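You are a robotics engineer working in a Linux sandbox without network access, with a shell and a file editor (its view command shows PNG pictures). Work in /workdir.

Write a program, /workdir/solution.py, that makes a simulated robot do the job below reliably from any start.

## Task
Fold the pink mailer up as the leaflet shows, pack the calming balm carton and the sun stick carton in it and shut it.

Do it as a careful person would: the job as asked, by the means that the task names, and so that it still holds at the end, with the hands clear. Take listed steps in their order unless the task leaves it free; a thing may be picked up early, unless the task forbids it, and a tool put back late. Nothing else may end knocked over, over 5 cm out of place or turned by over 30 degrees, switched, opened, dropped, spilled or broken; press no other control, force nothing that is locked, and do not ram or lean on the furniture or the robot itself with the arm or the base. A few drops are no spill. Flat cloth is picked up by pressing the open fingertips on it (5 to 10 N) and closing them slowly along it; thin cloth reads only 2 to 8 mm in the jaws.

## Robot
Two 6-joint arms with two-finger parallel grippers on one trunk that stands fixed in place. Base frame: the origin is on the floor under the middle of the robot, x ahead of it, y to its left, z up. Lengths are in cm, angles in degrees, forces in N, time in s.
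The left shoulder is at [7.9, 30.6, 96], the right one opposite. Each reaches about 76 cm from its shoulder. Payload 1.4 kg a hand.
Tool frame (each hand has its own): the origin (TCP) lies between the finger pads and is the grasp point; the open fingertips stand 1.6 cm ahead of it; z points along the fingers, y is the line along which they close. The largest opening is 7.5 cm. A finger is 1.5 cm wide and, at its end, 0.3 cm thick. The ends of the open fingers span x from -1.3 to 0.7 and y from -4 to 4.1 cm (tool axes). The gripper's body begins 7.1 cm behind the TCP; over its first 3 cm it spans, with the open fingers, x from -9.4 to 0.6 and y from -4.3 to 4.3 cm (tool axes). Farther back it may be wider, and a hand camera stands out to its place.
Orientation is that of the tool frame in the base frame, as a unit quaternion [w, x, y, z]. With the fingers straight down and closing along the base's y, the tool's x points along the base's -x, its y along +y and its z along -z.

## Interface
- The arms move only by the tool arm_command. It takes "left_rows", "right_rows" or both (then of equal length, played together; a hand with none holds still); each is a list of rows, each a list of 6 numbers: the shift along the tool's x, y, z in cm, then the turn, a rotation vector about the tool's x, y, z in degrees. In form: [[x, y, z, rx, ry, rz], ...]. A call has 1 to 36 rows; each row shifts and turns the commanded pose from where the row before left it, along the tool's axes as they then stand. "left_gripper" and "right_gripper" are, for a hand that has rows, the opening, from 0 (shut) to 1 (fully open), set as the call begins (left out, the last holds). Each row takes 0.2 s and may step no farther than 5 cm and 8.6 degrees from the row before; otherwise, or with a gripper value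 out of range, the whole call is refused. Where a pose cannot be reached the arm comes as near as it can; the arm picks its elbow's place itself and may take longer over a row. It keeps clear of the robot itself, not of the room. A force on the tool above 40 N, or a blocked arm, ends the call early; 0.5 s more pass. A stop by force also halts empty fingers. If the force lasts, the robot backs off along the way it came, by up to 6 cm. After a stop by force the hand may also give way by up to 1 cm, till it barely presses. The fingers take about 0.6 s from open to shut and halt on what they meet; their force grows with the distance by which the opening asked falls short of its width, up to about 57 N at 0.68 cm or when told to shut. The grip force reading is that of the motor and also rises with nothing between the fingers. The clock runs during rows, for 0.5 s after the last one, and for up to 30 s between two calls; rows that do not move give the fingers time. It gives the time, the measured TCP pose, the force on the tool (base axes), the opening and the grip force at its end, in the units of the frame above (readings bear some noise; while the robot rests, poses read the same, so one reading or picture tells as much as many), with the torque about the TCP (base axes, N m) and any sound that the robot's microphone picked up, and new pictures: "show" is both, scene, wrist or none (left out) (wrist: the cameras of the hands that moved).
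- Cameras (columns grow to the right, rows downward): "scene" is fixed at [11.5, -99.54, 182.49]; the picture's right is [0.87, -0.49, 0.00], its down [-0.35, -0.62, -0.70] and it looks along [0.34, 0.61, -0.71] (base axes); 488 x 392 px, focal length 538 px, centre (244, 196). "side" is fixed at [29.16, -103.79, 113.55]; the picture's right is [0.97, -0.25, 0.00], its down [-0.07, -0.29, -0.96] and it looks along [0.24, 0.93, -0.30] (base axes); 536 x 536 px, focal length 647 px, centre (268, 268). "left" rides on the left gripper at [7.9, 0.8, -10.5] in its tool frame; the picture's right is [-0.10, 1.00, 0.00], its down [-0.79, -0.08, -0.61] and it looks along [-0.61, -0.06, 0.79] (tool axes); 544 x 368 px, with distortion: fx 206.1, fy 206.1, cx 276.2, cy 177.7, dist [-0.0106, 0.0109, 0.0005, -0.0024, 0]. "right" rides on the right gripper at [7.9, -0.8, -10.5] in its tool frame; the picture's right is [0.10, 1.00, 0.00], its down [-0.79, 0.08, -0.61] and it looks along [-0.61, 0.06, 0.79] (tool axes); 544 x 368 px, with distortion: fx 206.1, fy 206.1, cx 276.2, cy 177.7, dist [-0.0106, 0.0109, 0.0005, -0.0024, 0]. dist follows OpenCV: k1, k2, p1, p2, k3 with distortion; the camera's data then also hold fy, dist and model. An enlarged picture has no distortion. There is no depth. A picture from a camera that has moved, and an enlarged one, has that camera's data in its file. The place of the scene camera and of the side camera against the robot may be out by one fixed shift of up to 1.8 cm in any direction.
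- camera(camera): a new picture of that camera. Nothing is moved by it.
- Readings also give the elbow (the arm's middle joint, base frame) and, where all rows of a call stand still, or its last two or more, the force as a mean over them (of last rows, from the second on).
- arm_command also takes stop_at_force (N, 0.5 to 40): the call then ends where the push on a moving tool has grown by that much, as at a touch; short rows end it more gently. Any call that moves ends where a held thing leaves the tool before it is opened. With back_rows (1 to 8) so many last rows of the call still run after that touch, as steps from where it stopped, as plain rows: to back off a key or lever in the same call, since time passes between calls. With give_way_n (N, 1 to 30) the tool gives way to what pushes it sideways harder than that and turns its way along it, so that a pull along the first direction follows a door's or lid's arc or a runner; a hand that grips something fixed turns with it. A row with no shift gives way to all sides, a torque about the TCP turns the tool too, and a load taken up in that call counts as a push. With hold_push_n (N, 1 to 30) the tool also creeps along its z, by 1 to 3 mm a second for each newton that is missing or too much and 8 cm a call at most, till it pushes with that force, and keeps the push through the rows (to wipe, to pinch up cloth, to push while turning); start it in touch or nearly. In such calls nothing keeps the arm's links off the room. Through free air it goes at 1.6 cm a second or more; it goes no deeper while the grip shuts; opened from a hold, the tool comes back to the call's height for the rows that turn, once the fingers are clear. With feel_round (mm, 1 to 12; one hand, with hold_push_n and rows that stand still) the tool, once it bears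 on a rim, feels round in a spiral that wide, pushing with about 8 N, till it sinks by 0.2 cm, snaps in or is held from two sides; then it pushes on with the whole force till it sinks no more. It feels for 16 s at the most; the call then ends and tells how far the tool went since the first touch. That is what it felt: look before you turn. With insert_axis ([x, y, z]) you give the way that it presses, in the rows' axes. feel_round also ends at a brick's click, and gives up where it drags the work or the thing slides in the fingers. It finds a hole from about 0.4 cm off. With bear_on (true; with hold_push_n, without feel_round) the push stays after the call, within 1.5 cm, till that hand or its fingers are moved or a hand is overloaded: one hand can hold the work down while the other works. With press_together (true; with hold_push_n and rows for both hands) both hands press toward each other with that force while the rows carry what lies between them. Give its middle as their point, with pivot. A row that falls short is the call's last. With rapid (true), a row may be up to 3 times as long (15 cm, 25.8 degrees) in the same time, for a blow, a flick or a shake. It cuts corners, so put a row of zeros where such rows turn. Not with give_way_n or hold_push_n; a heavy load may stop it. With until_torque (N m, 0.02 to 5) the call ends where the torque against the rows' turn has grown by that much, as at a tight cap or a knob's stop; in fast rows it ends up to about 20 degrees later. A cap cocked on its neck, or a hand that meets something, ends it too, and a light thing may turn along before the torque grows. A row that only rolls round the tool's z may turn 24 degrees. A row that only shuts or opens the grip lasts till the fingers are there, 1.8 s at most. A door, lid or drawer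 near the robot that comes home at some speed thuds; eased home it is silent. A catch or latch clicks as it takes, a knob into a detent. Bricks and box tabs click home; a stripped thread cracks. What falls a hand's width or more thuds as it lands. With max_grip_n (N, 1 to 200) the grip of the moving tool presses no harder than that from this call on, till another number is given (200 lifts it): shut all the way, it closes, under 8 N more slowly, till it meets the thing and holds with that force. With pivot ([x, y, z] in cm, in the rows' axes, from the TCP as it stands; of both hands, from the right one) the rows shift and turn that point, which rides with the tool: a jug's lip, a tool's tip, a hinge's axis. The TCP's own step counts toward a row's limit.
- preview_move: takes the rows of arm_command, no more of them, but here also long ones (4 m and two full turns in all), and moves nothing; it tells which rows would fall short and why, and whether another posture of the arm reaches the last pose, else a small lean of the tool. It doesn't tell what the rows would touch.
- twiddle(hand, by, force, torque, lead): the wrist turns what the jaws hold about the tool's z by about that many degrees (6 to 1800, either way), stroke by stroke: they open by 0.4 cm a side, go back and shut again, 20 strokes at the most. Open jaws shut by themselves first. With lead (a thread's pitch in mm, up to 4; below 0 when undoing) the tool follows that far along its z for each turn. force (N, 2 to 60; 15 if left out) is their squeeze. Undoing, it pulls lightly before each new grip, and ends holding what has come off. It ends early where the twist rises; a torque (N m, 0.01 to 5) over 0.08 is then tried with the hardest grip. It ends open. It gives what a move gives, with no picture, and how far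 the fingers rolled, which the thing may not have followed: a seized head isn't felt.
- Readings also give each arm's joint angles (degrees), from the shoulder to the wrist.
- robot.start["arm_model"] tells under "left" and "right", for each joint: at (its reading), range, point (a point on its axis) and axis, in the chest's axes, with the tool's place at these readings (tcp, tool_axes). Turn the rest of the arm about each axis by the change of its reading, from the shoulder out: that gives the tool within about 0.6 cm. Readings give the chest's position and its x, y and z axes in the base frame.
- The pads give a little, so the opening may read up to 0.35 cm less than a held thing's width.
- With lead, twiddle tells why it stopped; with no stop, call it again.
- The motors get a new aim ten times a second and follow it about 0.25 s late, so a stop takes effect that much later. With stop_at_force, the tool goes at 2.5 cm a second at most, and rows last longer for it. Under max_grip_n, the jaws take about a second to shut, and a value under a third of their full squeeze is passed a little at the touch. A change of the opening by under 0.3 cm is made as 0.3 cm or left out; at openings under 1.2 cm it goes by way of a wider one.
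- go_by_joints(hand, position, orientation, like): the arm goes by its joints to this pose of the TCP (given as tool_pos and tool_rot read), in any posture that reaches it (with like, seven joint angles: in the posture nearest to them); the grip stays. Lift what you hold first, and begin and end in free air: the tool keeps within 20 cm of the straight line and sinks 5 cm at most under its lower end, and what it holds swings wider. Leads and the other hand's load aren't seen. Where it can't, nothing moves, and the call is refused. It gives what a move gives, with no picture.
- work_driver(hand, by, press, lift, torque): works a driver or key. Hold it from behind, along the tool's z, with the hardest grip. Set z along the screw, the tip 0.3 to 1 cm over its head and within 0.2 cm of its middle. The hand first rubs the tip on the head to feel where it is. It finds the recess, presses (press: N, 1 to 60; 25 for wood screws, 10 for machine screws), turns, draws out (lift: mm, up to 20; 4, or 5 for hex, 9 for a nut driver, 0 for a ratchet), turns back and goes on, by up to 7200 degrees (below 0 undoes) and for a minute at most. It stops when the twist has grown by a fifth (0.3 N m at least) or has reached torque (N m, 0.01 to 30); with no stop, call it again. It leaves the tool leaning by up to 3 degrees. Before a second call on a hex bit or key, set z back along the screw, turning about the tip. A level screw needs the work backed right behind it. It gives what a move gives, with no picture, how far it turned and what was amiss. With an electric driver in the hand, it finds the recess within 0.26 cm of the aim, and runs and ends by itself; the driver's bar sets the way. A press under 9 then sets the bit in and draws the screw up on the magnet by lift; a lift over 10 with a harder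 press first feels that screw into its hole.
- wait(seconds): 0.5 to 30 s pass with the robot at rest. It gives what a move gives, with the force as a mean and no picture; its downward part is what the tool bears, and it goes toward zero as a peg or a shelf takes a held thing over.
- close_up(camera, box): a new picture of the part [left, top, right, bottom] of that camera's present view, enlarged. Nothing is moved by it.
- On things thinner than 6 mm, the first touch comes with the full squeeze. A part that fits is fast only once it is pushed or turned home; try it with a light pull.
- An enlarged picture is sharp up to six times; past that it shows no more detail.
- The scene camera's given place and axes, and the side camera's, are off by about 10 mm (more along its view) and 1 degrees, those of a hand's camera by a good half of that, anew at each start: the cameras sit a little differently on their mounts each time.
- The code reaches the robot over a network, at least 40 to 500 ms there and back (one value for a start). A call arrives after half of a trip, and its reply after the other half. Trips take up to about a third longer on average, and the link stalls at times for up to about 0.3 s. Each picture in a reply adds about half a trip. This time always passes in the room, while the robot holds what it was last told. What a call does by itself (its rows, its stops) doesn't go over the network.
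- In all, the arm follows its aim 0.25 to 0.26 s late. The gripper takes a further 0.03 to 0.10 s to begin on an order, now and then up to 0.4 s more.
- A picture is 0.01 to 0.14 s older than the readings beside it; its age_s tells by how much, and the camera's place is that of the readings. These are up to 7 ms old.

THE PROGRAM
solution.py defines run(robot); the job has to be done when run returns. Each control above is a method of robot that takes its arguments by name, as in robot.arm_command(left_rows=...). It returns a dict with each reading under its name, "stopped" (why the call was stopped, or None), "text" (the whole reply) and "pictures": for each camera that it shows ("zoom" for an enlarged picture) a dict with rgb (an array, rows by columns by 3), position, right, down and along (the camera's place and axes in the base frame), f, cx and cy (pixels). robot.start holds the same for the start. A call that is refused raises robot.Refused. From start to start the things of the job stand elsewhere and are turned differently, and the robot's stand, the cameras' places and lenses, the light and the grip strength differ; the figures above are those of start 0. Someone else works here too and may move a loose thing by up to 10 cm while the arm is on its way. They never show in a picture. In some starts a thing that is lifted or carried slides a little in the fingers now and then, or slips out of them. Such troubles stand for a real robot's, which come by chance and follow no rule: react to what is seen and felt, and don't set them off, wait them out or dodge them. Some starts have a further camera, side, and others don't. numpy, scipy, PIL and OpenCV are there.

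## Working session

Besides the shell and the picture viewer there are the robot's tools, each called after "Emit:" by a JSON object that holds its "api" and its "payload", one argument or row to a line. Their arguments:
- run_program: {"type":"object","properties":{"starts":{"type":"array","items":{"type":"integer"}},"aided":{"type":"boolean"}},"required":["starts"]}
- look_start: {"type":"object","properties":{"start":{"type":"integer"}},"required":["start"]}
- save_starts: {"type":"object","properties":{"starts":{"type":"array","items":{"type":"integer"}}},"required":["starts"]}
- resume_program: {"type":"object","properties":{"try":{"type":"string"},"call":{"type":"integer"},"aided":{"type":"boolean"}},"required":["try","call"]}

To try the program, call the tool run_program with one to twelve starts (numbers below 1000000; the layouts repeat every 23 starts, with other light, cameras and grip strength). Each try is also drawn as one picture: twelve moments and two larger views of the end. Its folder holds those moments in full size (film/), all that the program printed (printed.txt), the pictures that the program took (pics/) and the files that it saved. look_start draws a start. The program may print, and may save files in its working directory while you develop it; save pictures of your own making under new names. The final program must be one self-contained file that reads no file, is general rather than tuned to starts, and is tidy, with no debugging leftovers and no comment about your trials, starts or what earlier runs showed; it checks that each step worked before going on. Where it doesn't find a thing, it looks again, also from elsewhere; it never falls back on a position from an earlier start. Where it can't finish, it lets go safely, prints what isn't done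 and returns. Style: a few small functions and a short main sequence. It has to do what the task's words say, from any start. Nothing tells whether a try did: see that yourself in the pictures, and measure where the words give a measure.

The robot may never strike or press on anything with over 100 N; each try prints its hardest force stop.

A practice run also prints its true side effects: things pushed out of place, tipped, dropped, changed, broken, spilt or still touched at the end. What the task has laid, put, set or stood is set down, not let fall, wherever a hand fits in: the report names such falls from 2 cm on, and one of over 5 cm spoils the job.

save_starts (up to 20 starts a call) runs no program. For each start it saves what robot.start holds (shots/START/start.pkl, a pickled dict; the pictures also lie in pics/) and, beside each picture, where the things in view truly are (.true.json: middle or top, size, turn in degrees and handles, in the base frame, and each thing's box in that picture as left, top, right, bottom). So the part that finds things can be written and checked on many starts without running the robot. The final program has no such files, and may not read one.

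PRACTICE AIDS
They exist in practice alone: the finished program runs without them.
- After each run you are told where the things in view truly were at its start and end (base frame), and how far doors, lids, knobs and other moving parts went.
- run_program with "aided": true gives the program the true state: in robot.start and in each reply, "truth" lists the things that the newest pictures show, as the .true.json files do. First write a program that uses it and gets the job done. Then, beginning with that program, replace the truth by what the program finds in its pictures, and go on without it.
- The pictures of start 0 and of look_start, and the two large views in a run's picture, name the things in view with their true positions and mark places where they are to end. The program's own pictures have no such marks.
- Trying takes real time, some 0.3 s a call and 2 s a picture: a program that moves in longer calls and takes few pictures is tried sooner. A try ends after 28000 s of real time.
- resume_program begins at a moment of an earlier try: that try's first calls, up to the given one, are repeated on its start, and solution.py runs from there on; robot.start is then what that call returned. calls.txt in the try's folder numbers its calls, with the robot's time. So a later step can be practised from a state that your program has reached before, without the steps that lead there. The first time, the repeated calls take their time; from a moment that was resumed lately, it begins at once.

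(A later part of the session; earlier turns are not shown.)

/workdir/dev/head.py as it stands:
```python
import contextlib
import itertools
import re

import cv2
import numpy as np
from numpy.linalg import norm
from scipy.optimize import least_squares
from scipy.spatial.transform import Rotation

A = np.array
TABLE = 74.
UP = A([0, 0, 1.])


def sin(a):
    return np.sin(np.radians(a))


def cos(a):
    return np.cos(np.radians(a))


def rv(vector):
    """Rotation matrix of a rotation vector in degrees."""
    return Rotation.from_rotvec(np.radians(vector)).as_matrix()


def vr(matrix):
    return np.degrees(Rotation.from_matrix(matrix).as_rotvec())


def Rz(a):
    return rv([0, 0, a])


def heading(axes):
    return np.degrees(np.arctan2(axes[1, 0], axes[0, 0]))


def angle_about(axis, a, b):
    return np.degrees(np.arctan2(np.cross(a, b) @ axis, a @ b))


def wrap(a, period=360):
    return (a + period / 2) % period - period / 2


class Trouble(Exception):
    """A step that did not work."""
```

```bash
cd /workdir; wc dev/head.py dev/vis.py dev/arm.py dev/steps.py dev/dbg.py
```

```text
   52   107   909 dev/head.py
  297  2146 15919 dev/vis.py
  229  1513 11497 dev/arm.py
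  745  4437 34761 dev/steps.py
   99   499  6635 dev/dbg.py
 1422  8702 69721 total
```

```bash
cd /workdir; cat dev/head.py dev/arm.py
```

```text
import contextlib
import itertools
import re

import cv2
import numpy as np
from numpy.linalg import norm
from scipy.optimize import least_squares
from scipy.spatial.transform import Rotation

A = np.array
TABLE = 74.
UP = A([0, 0, 1.])


def sin(a):
    return np.sin(np.radians(a))


def cos(a):
    return np.cos(np.radians(a))


def rv(vector):
    """Rotation matrix of a rotation vector in degrees."""
    return Rotation.from_rotvec(np.radians(vector)).as_matrix()


def vr(matrix):
    return np.degrees(Rotation.from_matrix(matrix).as_rotvec())


def Rz(a):
    return rv([0, 0, a])


def heading(axes):
    return np.degrees(np.arctan2(axes[1, 0], axes[0, 0]))


def angle_about(axis, a, b):
    return np.degrees(np.arctan2(np.cross(a, b) @ axis, a @ b))


def wrap(a, period=360):
    return (a + period / 2) % period - period / 2


class Trouble(Exception):
    """A step that did not work."""




# ---------------------------------------------------------------- the hands
TIP = A([.05, 0, 1.85])                                 # end of the shut fingers, tool axes
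CAMERA = A([10.3, 0, -11.4])                            # outer edge of the hand's camera, tool axes
OPEN = 7.5
DOWN = A([[0, -1, 0], [-1, 0, 0], [0, 0, -1.]])         # fingers down, camera toward the robot
STIFFNESS = (75, 75, 75, 10, 10, 10)                    # N m / rad, from the shoulder to the wrist
ROOM = Mailer([0, 0, TABLE], Rz(-90))                   # x to the robot's right, y ahead


class Cell:
    """The robot, its last readings and what is known of the mailer."""

    def __init__(self, robot):
        self.robot, self.reading, self.mailer, self.clicks = robot, robot.start, None, 0
        self.hands = self.left, self.right = Hand(self, 'left'), Hand(self, 'right')

    def frame(self):
        """The mailer's axes, turned by quarters till y points away from the robot."""
        quarters = round(wrap(-90 - heading(self.mailer.axes)) / 90)
        return Mailer(self.mailer.origin, self.mailer.axes @ Rz(90 * quarters))

    def bend(self, angles):
        self.mailer = self.mailer.bent(angles)

    def move(self, ways, grip=None, step=3., turn=7., misses=25, **options):
        """Takes hands through equally long lists of poses; poses just out of reach are passed by."""
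        ways = fill_in(ways, step, turn)
        if grip is not None:
            options.update({hand.name + '_gripper': grip / OPEN for hand in ways})
        while any(ways.values()):
            rows = {hand.name + '_rows': hand.rows(way[:36]) for hand, way in ways.items()}
            self.reading = self.robot.arm_command(**rows, **options)
            self.clicks += ''.join(re.findall('heard.*', self.reading['text'])).count('click')
            short = (re.search(r'out of reach.*?row (\d+)', self.reading['text'])
                     or re.search(r'row (\d+).*held thing left', self.reading['stopped'] or ''))
            if short or self.reading['stopped']:
                for hand in self.hands if self.reading['stopped'] else ways:
                    hand.aim = hand.read()
                misses -= 1
                if not short or not misses:
                    raise Trouble(self.reading['stopped'] or 'a pose is out of reach')
            ways = {hand: way[int(short[1]) if short else 36:] for hand, way in ways.items()}
            ways = fill_in(ways, step, turn)


def fill_in(ways, step, turn):
    """The same ways in steps no longer than these, the hands keeping time with each other."""
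    filled, last = {hand: [] for hand in ways}, [hand.aim for hand in ways]
    for goals in zip(*ways.values()):
        legs = [(q - p, vr(R.T @ S)) for (p, R), (q, S) in zip(last, goals)]
        count = int(max(max(norm(shift) / step, norm(twist) / turn) for shift, twist in legs)) + 1
        for hand, (p, R), (shift, twist) in zip(ways, last, legs):
            filled[hand] += [(p + t * shift, R @ rv(t * twist)) for t in np.arange(1, count + 1) / count]
        last = goals
    return filled


class Hand:
    """Places are given for the right hand; the left hand mirrors them."""

    def __init__(self, cell, name):
        self.cell, self.name, self.side = cell, name, 1 if name == 'right' else -1
        self.aim = self.read()
        self.mount, self.skew, self.lift = np.zeros(3), np.eye(3), 0.     # errors of camera and readings
        self.verticals = []                                               # as read and as seen, tool axes

    @property
    def other(self):
        return self.cell.left if self.side > 0 else self.cell.right

    def read(self):
        w, *xyz = self.cell.reading[self.name + '_tool_rot']
        return A(self.cell.reading[self.name + '_tool_pos'], float), Rotation.from_quat([*xyz, w]).as_matrix()

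    def width(self):
        return self.cell.reading[self.name + '_grip_width']

    def force(self):
        return A(self.cell.reading[self.name + '_ft_force'])

    def true(self):
        """The tool's pose, corrected by what the camera has shown."""
        p, R = self.read()
        return p + R @ TIP + self.lift * UP - R @ self.skew @ TIP, R @ self.skew

    def where(self, point=TIP):
        (p, R), frame = self.true(), self.cell.frame()
        return (p + R @ (A(point) * [1, self.side, 1]) - frame.origin) @ frame.axes * [self.side, 1, 1]

    def joints(self, p, R):
        """A point on each joint's axis and its direction, with the tool at this pose."""
        hub = A([6, -30 * self.side, 96.])
        wrist = p - R @ [4.4, 0, 16.6]
        out = (wrist - hub) * [1, 1, 0] / norm((wrist - hub)[:2])
        across = np.cross(UP, out)
        link = R[:, 2] - across * (across @ R[:, 2])
        link /= norm(link)
        shoulder, forearm_end = hub + 2 * out, wrist - 7.4 * link
        span = forearm_end - shoulder
        bend = np.arccos(np.clip((span @ span + 26.4 ** 2 - 25.2 ** 2) / (2 * 26.4 * norm(span)), -1, 1))
        elbow = shoulder + 26.4 * rv(-np.degrees(bend) * across) @ span / norm(span)
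        return [(hub, UP), (shoulder, across), (elbow, across), (forearm_end, across),
                (wrist, np.cross(across, link)), (wrist, R[:, 2])]

    def slack(self, p, R):
        """How far a pose lies within the arm's reach, its joints' ranges and the room before the robot."""
        _, (shoulder, across), (elbow, _), (forearm_end, _), (wrist, bend_axis), _ = self.joints(p, R)
        flex = angle_about(across, forearm_end - elbow, wrist - forearm_end) - 13.76
        roll, camera = angle_about(R[:, 2], bend_axis, R[:, 0]), p + R @ CAMERA
        return min(51.6 - norm(forearm_end - shoulder), (88 - abs(flex)) / 4, (118 - abs(roll)) / 4,
                   max(camera[0] - 22, camera[2] - 92))

    def pose(self, x, y, z, lean=0, pitch=0, spin=0, point=TIP, push=(0, 0, 0), frame=None):
        """The aim that puts a point of the fingers at this place, pushing there with this force.
        The hand leans to its own side by lean and toward the robot by pitch."""
        frame = frame or self.cell.frame()
        axes, point = frame.axes * [self.side, 1, 1], A(point) * [1, self.side, 1]
        R = axes @ rv([pitch, 0, 0]) @ rv([0, lean, 0]) @ Rz(spin) @ DOWN * [1, self.side, 1]
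        tip = frame.origin + axes @ [x, y, z] - self.lift * UP + R @ (TIP - point)
        R = R @ self.skew.T
        shift, twist = np.zeros(3), np.zeros(3)
        for (on, axis), k in zip(self.joints(tip - R @ TIP, R), STIFFNESS):
            give = axis @ np.cross(tip + R @ (point - TIP) - on, axes @ push) / 100 / k
            shift, twist = shift + give * np.cross(axis, tip - on), twist + give * axis
        R = rv(np.degrees(twist)) @ R
        return tip + shift - R @ TIP, R

    def above(self, height):
        p, R = self.read()
        return p + height * UP, R

    def rows(self, way):
        starts, self.aim = [self.aim, *way], way[-1]
        return [[float(v) for v in (*R.T @ (q - p), *vr(R.T @ S))] for (p, R), (q, S) in zip(starts, way)]

    def move(self, *way, **options):
        self.cell.move({self: way}, **options)

    def press(self, pose, force):
        """Pushes down till this force is felt; pose gives the aim for a push."""
        push = felt = 0
        for _ in range(8):
            push += np.clip((force - felt) / 1.8, -6, 6)
            self.move(pose((0, 0, -push)), step=.7)
            felt = self.force()[2]
            if abs(felt - force) < 3:
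                break
        if VERB[0] or abs(felt - force) > 3: print('   press', round(push), round(felt))  #D
        return push

    def trace(self, way, limit, tries=2):
        """Goes through places (arguments of pose, and a grip), making up for what the soft arm lags.
        Ends where the push grows beyond the limit, and tells how many places it has passed."""
        lead = np.zeros(3)
        for passed, (at, facing, point, push, grip) in enumerate(way):
            for _ in range(tries):
                self.move(self.pose(*(at + lead), *facing, point, push), step=1.5, grip=grip)
                if norm(self.force()) > limit:
                    return passed
                lag = at - self.where(point) + .08 * A(push)
                lead += .7 * lag
                lead *= 3.5 / max(norm(lead), 3.5)
                if norm(lag) < .5:
                    break
            traced(self, passed, way, lead)  #D
        return len(way)

    def view(self):
        """A picture from the hand's camera, with the camera where it truly is."""
        view = View(self.cell.robot.camera(camera=self.name)['pictures'][self.name])
        (p, R), (q, S) = self.read(), self.true()
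        view.eye = q + S @ R.T @ (view.eye + self.mount @ view.axes - p)
        view.axes = view.axes @ R @ S.T
        return view

    def mount_error(self):
        """The camera's true place on the hand follows from where it sees the open fingertips."""
        view, (p, R), half = self.view(), self.true(), self.width() / 2 + .15
        tips = p + A([[.65, -half, 1.6], [.65, half, 1.6]]) @ R.T
        pixels = fingertips(view, view.project(tips))
        return np.zeros(3) if pixels is None else view.axes @ (eye_from_tips(view, tips, pixels) - view.eye)

    def adopt(self, seen):
        """Takes the mailer as seen; any tilt or height of it is an error of this hand's readings."""
        (p, R), read = self.true(), self.read()[1]
        self.verticals.append((read.T @ UP, R.T @ seen.axes[:, 2]))
        pairs = A([*zip(np.eye(3), np.eye(3)), *self.verticals[-40:]])
        weights = [.02] * 3 + [1] * (len(pairs) - 4) + [300]
        self.skew = Rotation.align_vectors(pairs[:, 0], pairs[:, 1], weights)[0].as_matrix()
        tip, level = p + R @ TIP, read @ self.skew @ R.T
        origin = tip + level @ (seen.origin - tip)
        self.lift += TABLE - origin[2]
        self.cell.mailer = Mailer([*origin[:2], TABLE], Rz(heading(level @ seen.axes)), seen.angles)

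    def look(self, *free, view=None):
        """Sees where the mailer lies now, and how these creases stand."""
        view = view or self.view()
        seen, found = locate(view, self.cell.mailer, free)
        if found < .6:
            elsewhere = search(view, self.cell.mailer, 12, np.arange(-24, 25, 8))
            seen, found = elsewhere if elsewhere[1] > max(found + .1, .6) else (seen, found)
        looked(self, view, seen, found)  #D
        if found < .4:
            raise Trouble('the mailer is not to be seen')
        self.adopt(seen)

    def gauge(self, ranges):
        """The angles of creases, each of which may be anywhere in its range."""
        view = self.view()
        for _ in range(2):
            seen = locate(view, self.cell.mailer)[0]
            for name, (low, high) in ranges.items():
                seen = max((seen.bent({name: a}) for a in np.arange(low, high + 1, 3.)),
                           key=lambda mailer: agreement(view, mailer))
            self.cell.bend(seen.angles)
        self.look(*ranges, view=view)
        gauged(self, ranges)  #D
        return self.cell.mailer.angles

    def choose(self, *shapes):
        """Which of these sets of angles the mailer has."""
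        view = self.view()
        scores = [agreement(view, locate(view, self.cell.mailer.bent(shape))[0]) for shape in shapes]
        print('   choose', A(scores))  #D
        self.cell.bend(shapes[np.argmax(scores)])
        self.look(view=view)
        return shapes[np.argmax(scores)]
```

```bash
cd /workdir; sed -n 1,380p dev/steps.py
```

```text
# ---------------------------------------------------------------- finding things
STATIONS = ((27, 31), (40, 36), (15, 34))               # places to look from, in the room


def go_home(hands, station=STATIONS[0]):
    hands[0].cell.move({hand: [hand.above(3 * (hand.read()[0][2] < TABLE + 17)), hand.pose(*station, 19, frame=ROOM)]
                        for hand in hands}, grip=OPEN)
    for hand in hands:                                  # a move that was cut short leaves the aim astray
        (p, R), (q, S) = hand.aim, hand.read()
        if norm(q - p) > 1.2 or norm(vr(R.T @ S)) > 4:
            print('   astray', hand.name, q - p, vr(R.T @ S))  #D
            hand.aim = q, S


def calibrate(cell):
    errors = []
    for station in STATIONS[::-1]:
        go_home(cell.hands, station)
        errors.append([hand.mount_error() for hand in cell.hands])
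    for hand, error in zip(cell.hands, np.median(errors, 0)):
        hand.mount = error
    print(A(errors).reshape(3, 6))  #D


def find_mailer(cell):
    """Looks for the mailer near where it last was, and then all over the table."""
    areas = [(Mailer([45, 0, TABLE], np.eye(3), cell.mailer.angles if cell.mailer else ()), 22, np.arange(0, 360, 8))]
    if cell.mailer:
        areas.insert(0, (cell.mailer, 12, np.arange(-32, 33, 8)))
    for area, station in itertools.product(areas, STATIONS):
        go_home(cell.hands, station)
        (seen, found), hand = max(((search(hand.view(), *area), hand) for hand in cell.hands),
                                  key=lambda pair: pair[0][1])
        if found > .6:
            hand.adopt(seen)
            return hand.other.look()
    raise Trouble('the mailer is not to be seen')


def spot_carton(hand, name):
    """Roughly where a carton lies."""
    cell = hand.cell
    for station in STATIONS:
        go_home(cell.hands, station)
        for look in (hand.view, hand.other.view, lambda: View(cell.robot.camera(camera='scene')['pictures']['scene'])):
            carton, miss = find_carton(look(), name)
            if miss < 2 and 15 < carton.origin[0] < 85 and abs(carton.origin[1]) < 65:
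                return carton
    raise Trouble(f'the {name} carton is not to be seen')


# ---------------------------------------------------------------- handling the cartons
GRASP = .7                                              # height of the fingertips when they hold a carton


def best_grasp(hand, carton, pitches, leans):
    """Frame, lean and pitch of the least slanted grasp across the carton that the arm reaches well."""
    def cost(grasp):
        frame, lean, pitch = grasp
        slack = min(hand.slack(*hand.pose(0, 0, z, lean, pitch, frame=frame)) for z in (GRASP, 7))
        turn = norm(vr(hand.aim[1].T @ frame.axes @ DOWN))
        return abs(pitch - pitches[0]) / 40 + abs(lean) / 8 + 3 * max(2 - slack, 0) + turn / 200
    frames = [Mailer(carton.origin, carton.axes @ Rz(a)) for a in (0, 180)]
    return min(itertools.product(frames, leans, pitches), key=cost)


def pick_up(hand, name, pitches, leans=(0,)):
    """Takes a carton by its long sides, looking again till it has lain still; gives the pitch of the hand."""
    carton = spot_carton(hand, name)
    for height in (11, 6, 6, 6, 6):
        frame, lean, pitch = best_grasp(hand, carton, pitches, leans)
        over = hand.pose(0, -height * sin(pitch), height, lean, pitch, frame=frame)
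        if norm(vr(hand.aim[1].T @ over[1])) > 130:     # the shorter way round may pass the wrist's end stop
            go_home([hand])
        hand.move(over)
        view = hand.view()
        last, (carton, miss) = carton, find_carton(view, name)
        saw_carton(hand, name, view, carton, miss, lean, pitch)  #D
        if miss > 2:
            raise Trouble(f'the {name} carton is not where it was')
        turned = abs(wrap(heading(carton.axes) - heading(last.axes), 180))
        if height < 7 and miss < .4 and norm(carton.origin - last.origin) < 1.5 and turned < 8:
            break
    frame = Mailer(carton.origin, frame.axes @ Rz(wrap(heading(carton.axes) - heading(frame.axes), 180)))
    at = [hand.pose(0, -.4 * sin(pitch), z, lean, pitch, frame=frame) for z in (3.5, GRASP)]
    hand.move(*at, step=1.5, stop_at_force=14)
    hand.move(at[1], grip=0, max_grip_n=8)
    hand.move(at[0], step=1.5)
    check_held(hand, name)
    return pitch


def check_held(hand, name):
    if abs(hand.width() - CARTONS[name][0]) > .6:
        raise Trouble(f'the {name} carton is not in the hand')


def park(hand, name):
    """Lays a carton aside, lengthwise to the robot, so that the blank has room."""
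    pitch = pick_up(hand, name, (0, 10, 20, 30, 40, -10, -20, -30), (0, 8, -8, 16, -16))

    def at(ahead, z):
        return hand.pose(47, ahead, z, 0, pitch, frame=ROOM)
    ahead = max((44, 46, 42, 39, 36), key=lambda ahead: min(3, *(hand.slack(*at(ahead, z)) for z in (0, 8))))
    hand.move(at(ahead, 3), step=2)
    hand.move(at(ahead, GRASP + .1), step=1)
    check_held(hand, name)
    hand.move(hand.aim, hand.aim, grip=OPEN, max_grip_n=200)
    hand.move(hand.above(3))
    go_home([hand])


# ---------------------------------------------------------------- placing the blank
def stroke(cell, shift, turn):
    """Shifts and turns the flat blank with a fingertip of each hand on it."""
    middle = cell.mailer.origin + cell.mailer.axes @ [0, 3, 0]
    more = 1.08 + 3 / np.hypot(norm(shift), 10.5 * np.radians(turn))     # the soft arms lag by 3 cm

    def at(hand, pitch, t, z, press=0):
        frame = Mailer(middle + t * more * shift, Rz(-90 + (t - .5) * more * turn))
        return hand.pose(10.5, 0, z, 22, pitch, push=(0, 0, -press), frame=frame)
    pitches = {hand: max((0, 8, -8, 16, -16, 24, 32, 40), key=lambda pitch: min(
        2, *(hand.slack(*at(hand, pitch, t, z)) for t in (0, 1) for z in (0, 8)))) for hand in cell.hands}

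    def go(*places, **options):
        cell.move({hand: [at(hand, pitch, *place) for place in places] for hand, pitch in pitches.items()}, **options)
    go((0, 8), grip=0)
    for hand in cell.hands:
        hand.look()
    if norm(cell.mailer.origin + cell.mailer.axes @ [0, 3, 0] - middle) > 2.5:
        return
    go((0, 1), (0, .4, 7), *[(t, .4, 7) for t in (.25, .5, .75, 1)], (1, .8), (1, 8), step=1.5, turn=4)
    cell.mailer = Mailer(middle + shift + Rz(turn) @ (cell.mailer.origin - middle), Rz(turn) @ cell.mailer.axes)
    cell.right.look()


def lay_sideways(cell):
    """Brings the blank before the robot with the lid to one side, clear of the leaflet while it turns."""
    for strokes in range(9):
        mailer = cell.mailer
        middle, turn = mailer.origin + mailer.axes @ [0, 3, 0], wrap(-heading(mailer.axes), 180)
        shift = A([40, 0, TABLE]) - Rz(turn) @ mailer.axes @ [0, 2, 0] - middle
        if max(norm(shift) / 1.5, abs(turn) / 3) < 1 + strokes / 12:
            return
        stroke(cell, shift * 11 / max(norm(shift), 11), np.clip(turn, -33, 33) * (middle[0] < 48))
    raise Trouble('the blank does not come along')


# ---------------------------------------------------------------- front and back wall
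# The blank lies sideways here, so each hand has one of the two walls on its own side.
def front_and_lid_hands(cell):
    return cell.hands if cell.mailer.axes[1, 1] < 0 else cell.hands[::-1]


def pin(hand, x, y, lean, force):
    """Presses the blank onto the table with shut fingers."""
    z = .3 + .3 * sin(lean)
    hand.move(hand.pose(x, y, z + 7, lean), grip=0)
    hand.look()
    hand.move(hand.pose(x, y, z + 2, lean), hand.pose(x, y, z + .2, lean), step=1.5)
    hand.press(lambda push: hand.pose(x, y, z, lean, push=push), force)


def peel(hand, name, crease, edge, y):
    """Raises a flat flap a little: the pad of one open finger presses on its edge and draws it up."""
    finger = (.05, -3.75, 1.85)

    def at(x, z, push=(0, 0, 0)):
        return hand.pose(x, y, z, 9, point=finger, push=push)
    for push in (12, 12, 13, 13, 14, 14):
        if hand.cell.mailer.angles[name] > 14:
            return
        hand.move(at(edge + 1, 7), at(edge + .8, 3), grip=OPEN)
        hand.look()
        hand.move(at(edge + .8, .5), at(edge + .8, -.1, (0, 0, -3)), at(edge, -.1, (-2, 0, -3)),
                  at(edge, -.1, (-push - 1, 0, -2)), step=.6)
        lead = 1.5
        for a in range(0, 51, 10):
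            z = (edge - crease) * sin(a)
            hand.move(at(crease + (edge - crease) * cos(a), z + lead, (-push * cos(a), 0, -push * sin(a))), step=1)
            x, _, height = hand.where(finger)
            if VERB[0] > 2: peek(hand, 'peel%d' % a, finger, 'lead %.1f' % lead)  #D
            if np.hypot(x - crease, height) < edge - crease - 1.6:
                break
            lead = np.clip(lead + .7 * (z - height), 0, 5)
        hand.move(at(edge, z + 1.5), step=2)
        hand.cell.bend({name: a / 2})
        see_flap(hand, name, edge)
    raise Trouble(f'the {name} flap does not come up')


def see_flap(hand, name, edge):
    """The angle of a flap, seen slantwise from outside."""
    hand.move(hand.pose(edge + 6, -1, 10, 30), grip=0)
    return hand.gauge({name: (0, 105)})[name]


def slide_under(hand, edge, y):
    hand.move(hand.pose(edge + 2, y, 1.5, 55))
    hand.move(hand.pose(edge + 1, y, .5, 55), hand.pose(edge - 1.2, y, .6, 55, push=(-1.5, 0, 0)), step=1.2)


def behind(angle, radius, gap):
    """The place just behind a flap that stands at this angle, from its crease."""
    return A([radius * cos(angle) + gap * sin(angle), 0, HALF + radius * sin(angle) - gap * cos(angle)])


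def overbend(hand, angles, radius, limit, seconds):
    """Lays a wall over, far past upright, for it springs back by half."""
    def place(angle):
        push = np.interp(angle, (20, 90, 135, 150), (1, 3.5, 5, 12))
        return ([5.65, -2.5, 0] + behind(angle, radius, .3), (np.interp(angle, (90, 150), (55, 38)), 8, 0),
                TIP, (-push * sin(angle), 0, push * cos(angle)), 0)
    passed = hand.trace([place(angle) for angle in angles], limit, tries=3)
    hand.cell.robot.wait(seconds=seconds)
    peek(hand, 'over', TIP, passed)  #D
    back = [place(angle) for angle in range(angles[max(passed - 1, 0)], 55, -10)]
    hand.move(*[hand.pose(*at, *facing) for at, facing, *_ in back], hand.pose(17, -2.5, 5, 55, 8), step=1.2)


def crease_front(cell):
    hand, helper = front_and_lid_hands(cell)
    pin(helper, 2.5, -2.5, 38, 28)
    peel(hand, 'front', 5.65, 11.85, -2.7)
    slide_under(hand, 11.85, -2.5)
    overbend(hand, (20, 40, 60, 80, 100, 118, 133), 4.7, 14, 1)
    cell.bend({'front': 72})
    angle = see_flap(hand, 'front', 11.85)
    cell.move({helper: [helper.above(1), helper.pose(8, -2, 12, 30)], hand: [hand.aim, hand.pose(17, -1, 13, 45)]})
    if angle < 55:
        raise Trouble('the front wall does not stay up')


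def raise_tuck(cell):
    """Bends the tuck flap up, so that a finger gets under it and the lid."""
    helper, hand = front_and_lid_hands(cell)
    cell.move({hand: [hand.pose(31, -1, 10, 9)], helper: [helper.pose(-8, -1, 13, 42)]})
    pin(helper, -16.3, -1, 42, 28)
    peel(hand, 'tuck', 22.91, 28.55, -1)
    helper.move(helper.above(1), helper.pose(-14, -1, 12, 42), helper.pose(1, 1.5, 13, 22))


def crease_back(cell):
    helper, hand = front_and_lid_hands(cell)
    pin(helper, 1.8, 1.5, 22, 22)
    slide_under(hand, 28.55, -1)
    hand.move(*[hand.pose(x, -2.5, z, 55, 8) for x, z in ((24, 1.4), (19.5, 2.2), (17, 6), (14, 7))],
              *[hand.pose(x, -2.5, z, 55, 8, push=(-2, 0, 1.5)) for x, z in ((11, 5.6), (9, 4.4))], step=1.5)
    overbend(hand, (68, 84, 100, 112, 123, 133, 143, 150, 156, 160), 5.2, 31, 12)
    cell.move({helper: [helper.above(1), helper.pose(2.5, 1, 10, 22), helper.pose(16, -7, 16, 15)],
               hand: [hand.aim, hand.pose(24, -4, 6, 50), hand.pose(30, -8, 16, 15)]}, step=2)
    cell.bend({'back': 85, 'lid': -25, 'left back ear': -30, 'right back ear': -30})
    angles = helper.gauge({'back': (0, 105), 'lid': (-50, 20), 'tuck': (-10, 50),
                           'left back ear': (-60, 10), 'right back ear': (-60, 10)})
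    allnow(cell)  #D
    if angles['back'] < 75:
        raise Trouble('the back wall does not stay up')


# ---------------------------------------------------------------- holding the box by its front wall
BENCH = A([41., 0, TABLE])                              # where the box stands, its front to the robot
BESIDE = (19, -5, 12, 30, 12)                           # where a hand has a good view of its side
TCP = (0, 0, 0)


def on_front_wall(hand, mailer, x, lean, up=0, out=0, press=0):
    return hand.pose(x, -5.65 - out, 4.3 + up, lean, 0, 90, TCP, (0, 0, -press), mailer)


def check_card(hand):
    if not .1 < hand.width() < .7:
        print('   width', hand.width())  #D
        raise Trouble('the card is not in the hand')


def grip_wall(hand, way):
    hand.move(*way, step=1.5, grip=OPEN)
    hand.move(*[way[-1]] * 3, grip=0, max_grip_n=200)
    check_card(hand)


def bring_to_bench(hand, x, lean):
    """Grips the front wall and sets the box on its place, facing the robot."""
    cell = hand.cell
    start = cell.mailer
    out = min(3 / np.tan(np.radians(start.angles['front'])), 2.5)
    grip_wall(hand, [on_front_wall(hand, start, x, lean, up, out) for up in (8, 5, 0)])
    hand.move(on_front_wall(hand, start, x, lean), step=1.5)
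    turn = wrap(-90 - heading(start.axes))
    way = [Mailer(start.origin + t * (BENCH - start.origin), Rz(t * turn) @ start.axes, start.angles)
           for t in np.linspace(0, 1, 7)]
    cell.mailer = way[-1]
    hand.move(*[on_front_wall(hand, mailer, x, lean, 1.2) for mailer in way],
              on_front_wall(hand, cell.mailer, x, lean), step=1.5, turn=4)
    check_card(hand)


def let_go(hand):
    """Opens the hand and draws it back along its fingers."""
    p, R = hand.read()
    hand.move((p, R), grip=5)
    hand.move((p - 8 * R[:, 2], R), step=2)
    go_home([hand])


def face_robot(cell):
    hand = front_and_lid_hands(cell)[1]
    go_home([hand.other], STATIONS[1])
    hand.move(hand.pose(22, -8, 26, 10, 20), hand.pose(0, -9, 25, 0, 25),
              on_front_wall(hand, cell.mailer, 0, 30, 9, 1))
    hand.look('front')
    bring_to_bench(hand, 0, 30)
    let_go(hand)
    hand.look('front', 'back', 'lid')


def hold(hand):
    """Holds the box down by its front wall, from the hand's own side."""
    hand.move(hand.pose(*BESIDE), grip=0)
    hand.gauge({'front': (57, 93), 'lid': (-45, 15)})
    hand.move(hand.pose(14, -6, 14, 36, 5, 75), grip=OPEN)
    bring_to_bench(hand, 3, 47)
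    hand.move(on_front_wall(hand, hand.cell.mailer, 3, 47, press=8), step=1)
    hand.cell.bend({'front': 90})
    peek(hand, 'held', TCP)  #D


def right_back_wall(hand):
    """Leaves the front wall to pull the back wall upright by its ear, and takes the front wall again."""
    def on_ear(x, y, z, pitch=0):
        return hand.pose(x, y, z, 42, pitch, -90, TCP)
    mailer = hand.cell.mailer
    way = [on_front_wall(hand, mailer, 5, 49, 0, .5), on_front_wall(hand, mailer, 10, 47, 6, .5),
           hand.pose(19, -3, 14, 40, 5, 45), hand.pose(21, 2, 13, 40, 5, -45), on_ear(17, 8.2, 10)]
    hand.move(hand.above(0), grip=OPEN)
    grip_wall(hand, [*way[1:], on_ear(11.8, 8.2, 4.3), on_ear(11.6, 6.5, 4.3)])
    hand.move(on_ear(11.6, 5.4, 4, 5), step=.5, turn=2)
    hand.move(hand.above(0), grip=OPEN)
    grip_wall(hand, way[::-1])
    hand.move(on_front_wall(hand, mailer, 5, 49, press=8), step=.5, turn=2)
    hand.cell.bend({'back': 90, hand.name + ' back ear': -12})


# ---------------------------------------------------------------- ears and side walls
def outside(name, x, y, angles):
    """The place just outside a panel at this point of the flat blank, and the way into the panel."""
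    turn, shift = (part[NAMES.index(name)] for part in Mailer([0, 0, 0], np.eye(3), angles).frames())
    return turn @ [x, y, -.6] + shift, turn[:, 2]


def see_side(hand):
    ranges = {'back': (45, 100), 'lid': (-50, 20),
              hand.name + ' back ear': (-60, 110), hand.name + ' front ear': (-30, 110)}
    if hand.cell.mailer.angles[hand.name + ' outer']:
        ranges = {hand.name + ' outer': (0, 50), hand.name + ' top': (0, 70), **ranges}
    hand.move(hand.pose(*BESIDE), grip=0)
    return hand.gauge(ranges)


def fold_ear(hand, wall):
    """Swings an ear in and on, nearly against its wall, for it springs back by half."""
    end, angles = 1 if wall == 'back' else -1, hand.cell.mailer.angles

    def at(angle, radius=3.6, push=2., up=0):
        place, into = outside(f'right {wall} ear', 8.48 + radius, 8.4 * end, {**angles, f'right {wall} ear': angle})
        facing = (50, np.interp(angle, (0, 60), (0, 10)), -30) if wall == 'front' else [
            np.interp(angle, (0, 60, 110, 160), k) for k in ((50, 45, 45, 36), (0, 45, 45, 40), (0, -50, -50, -58))]
        return hand.pose(*place[:2], max(place[2], 2.2) + up, *facing, push=push * into)
    start = np.clip(angles[f'{hand.name} {wall} ear'] - 25, -60, 0)
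    hand.move(at(start + 15, 7.5, 0, 4), at(start, 6.3 if end > 0 else 4.8, 0), step=2)
    hand.move(*[at(angle) for angle in np.arange(start + 25, 91, 15)], step=1.5)
    peek(hand, 'e90')  #D
    hand.move(*[at(angle) for angle in range(105, 166, 12)], step=1.5)
    peek(hand, 'e160')  #D
    hand.move(*[at(angle, push=0) for angle in range(150, 59, -15)], at(60, 7, 0, 7), step=2)
    hand.cell.bend({f'{hand.name} {wall} ear': 85})
```

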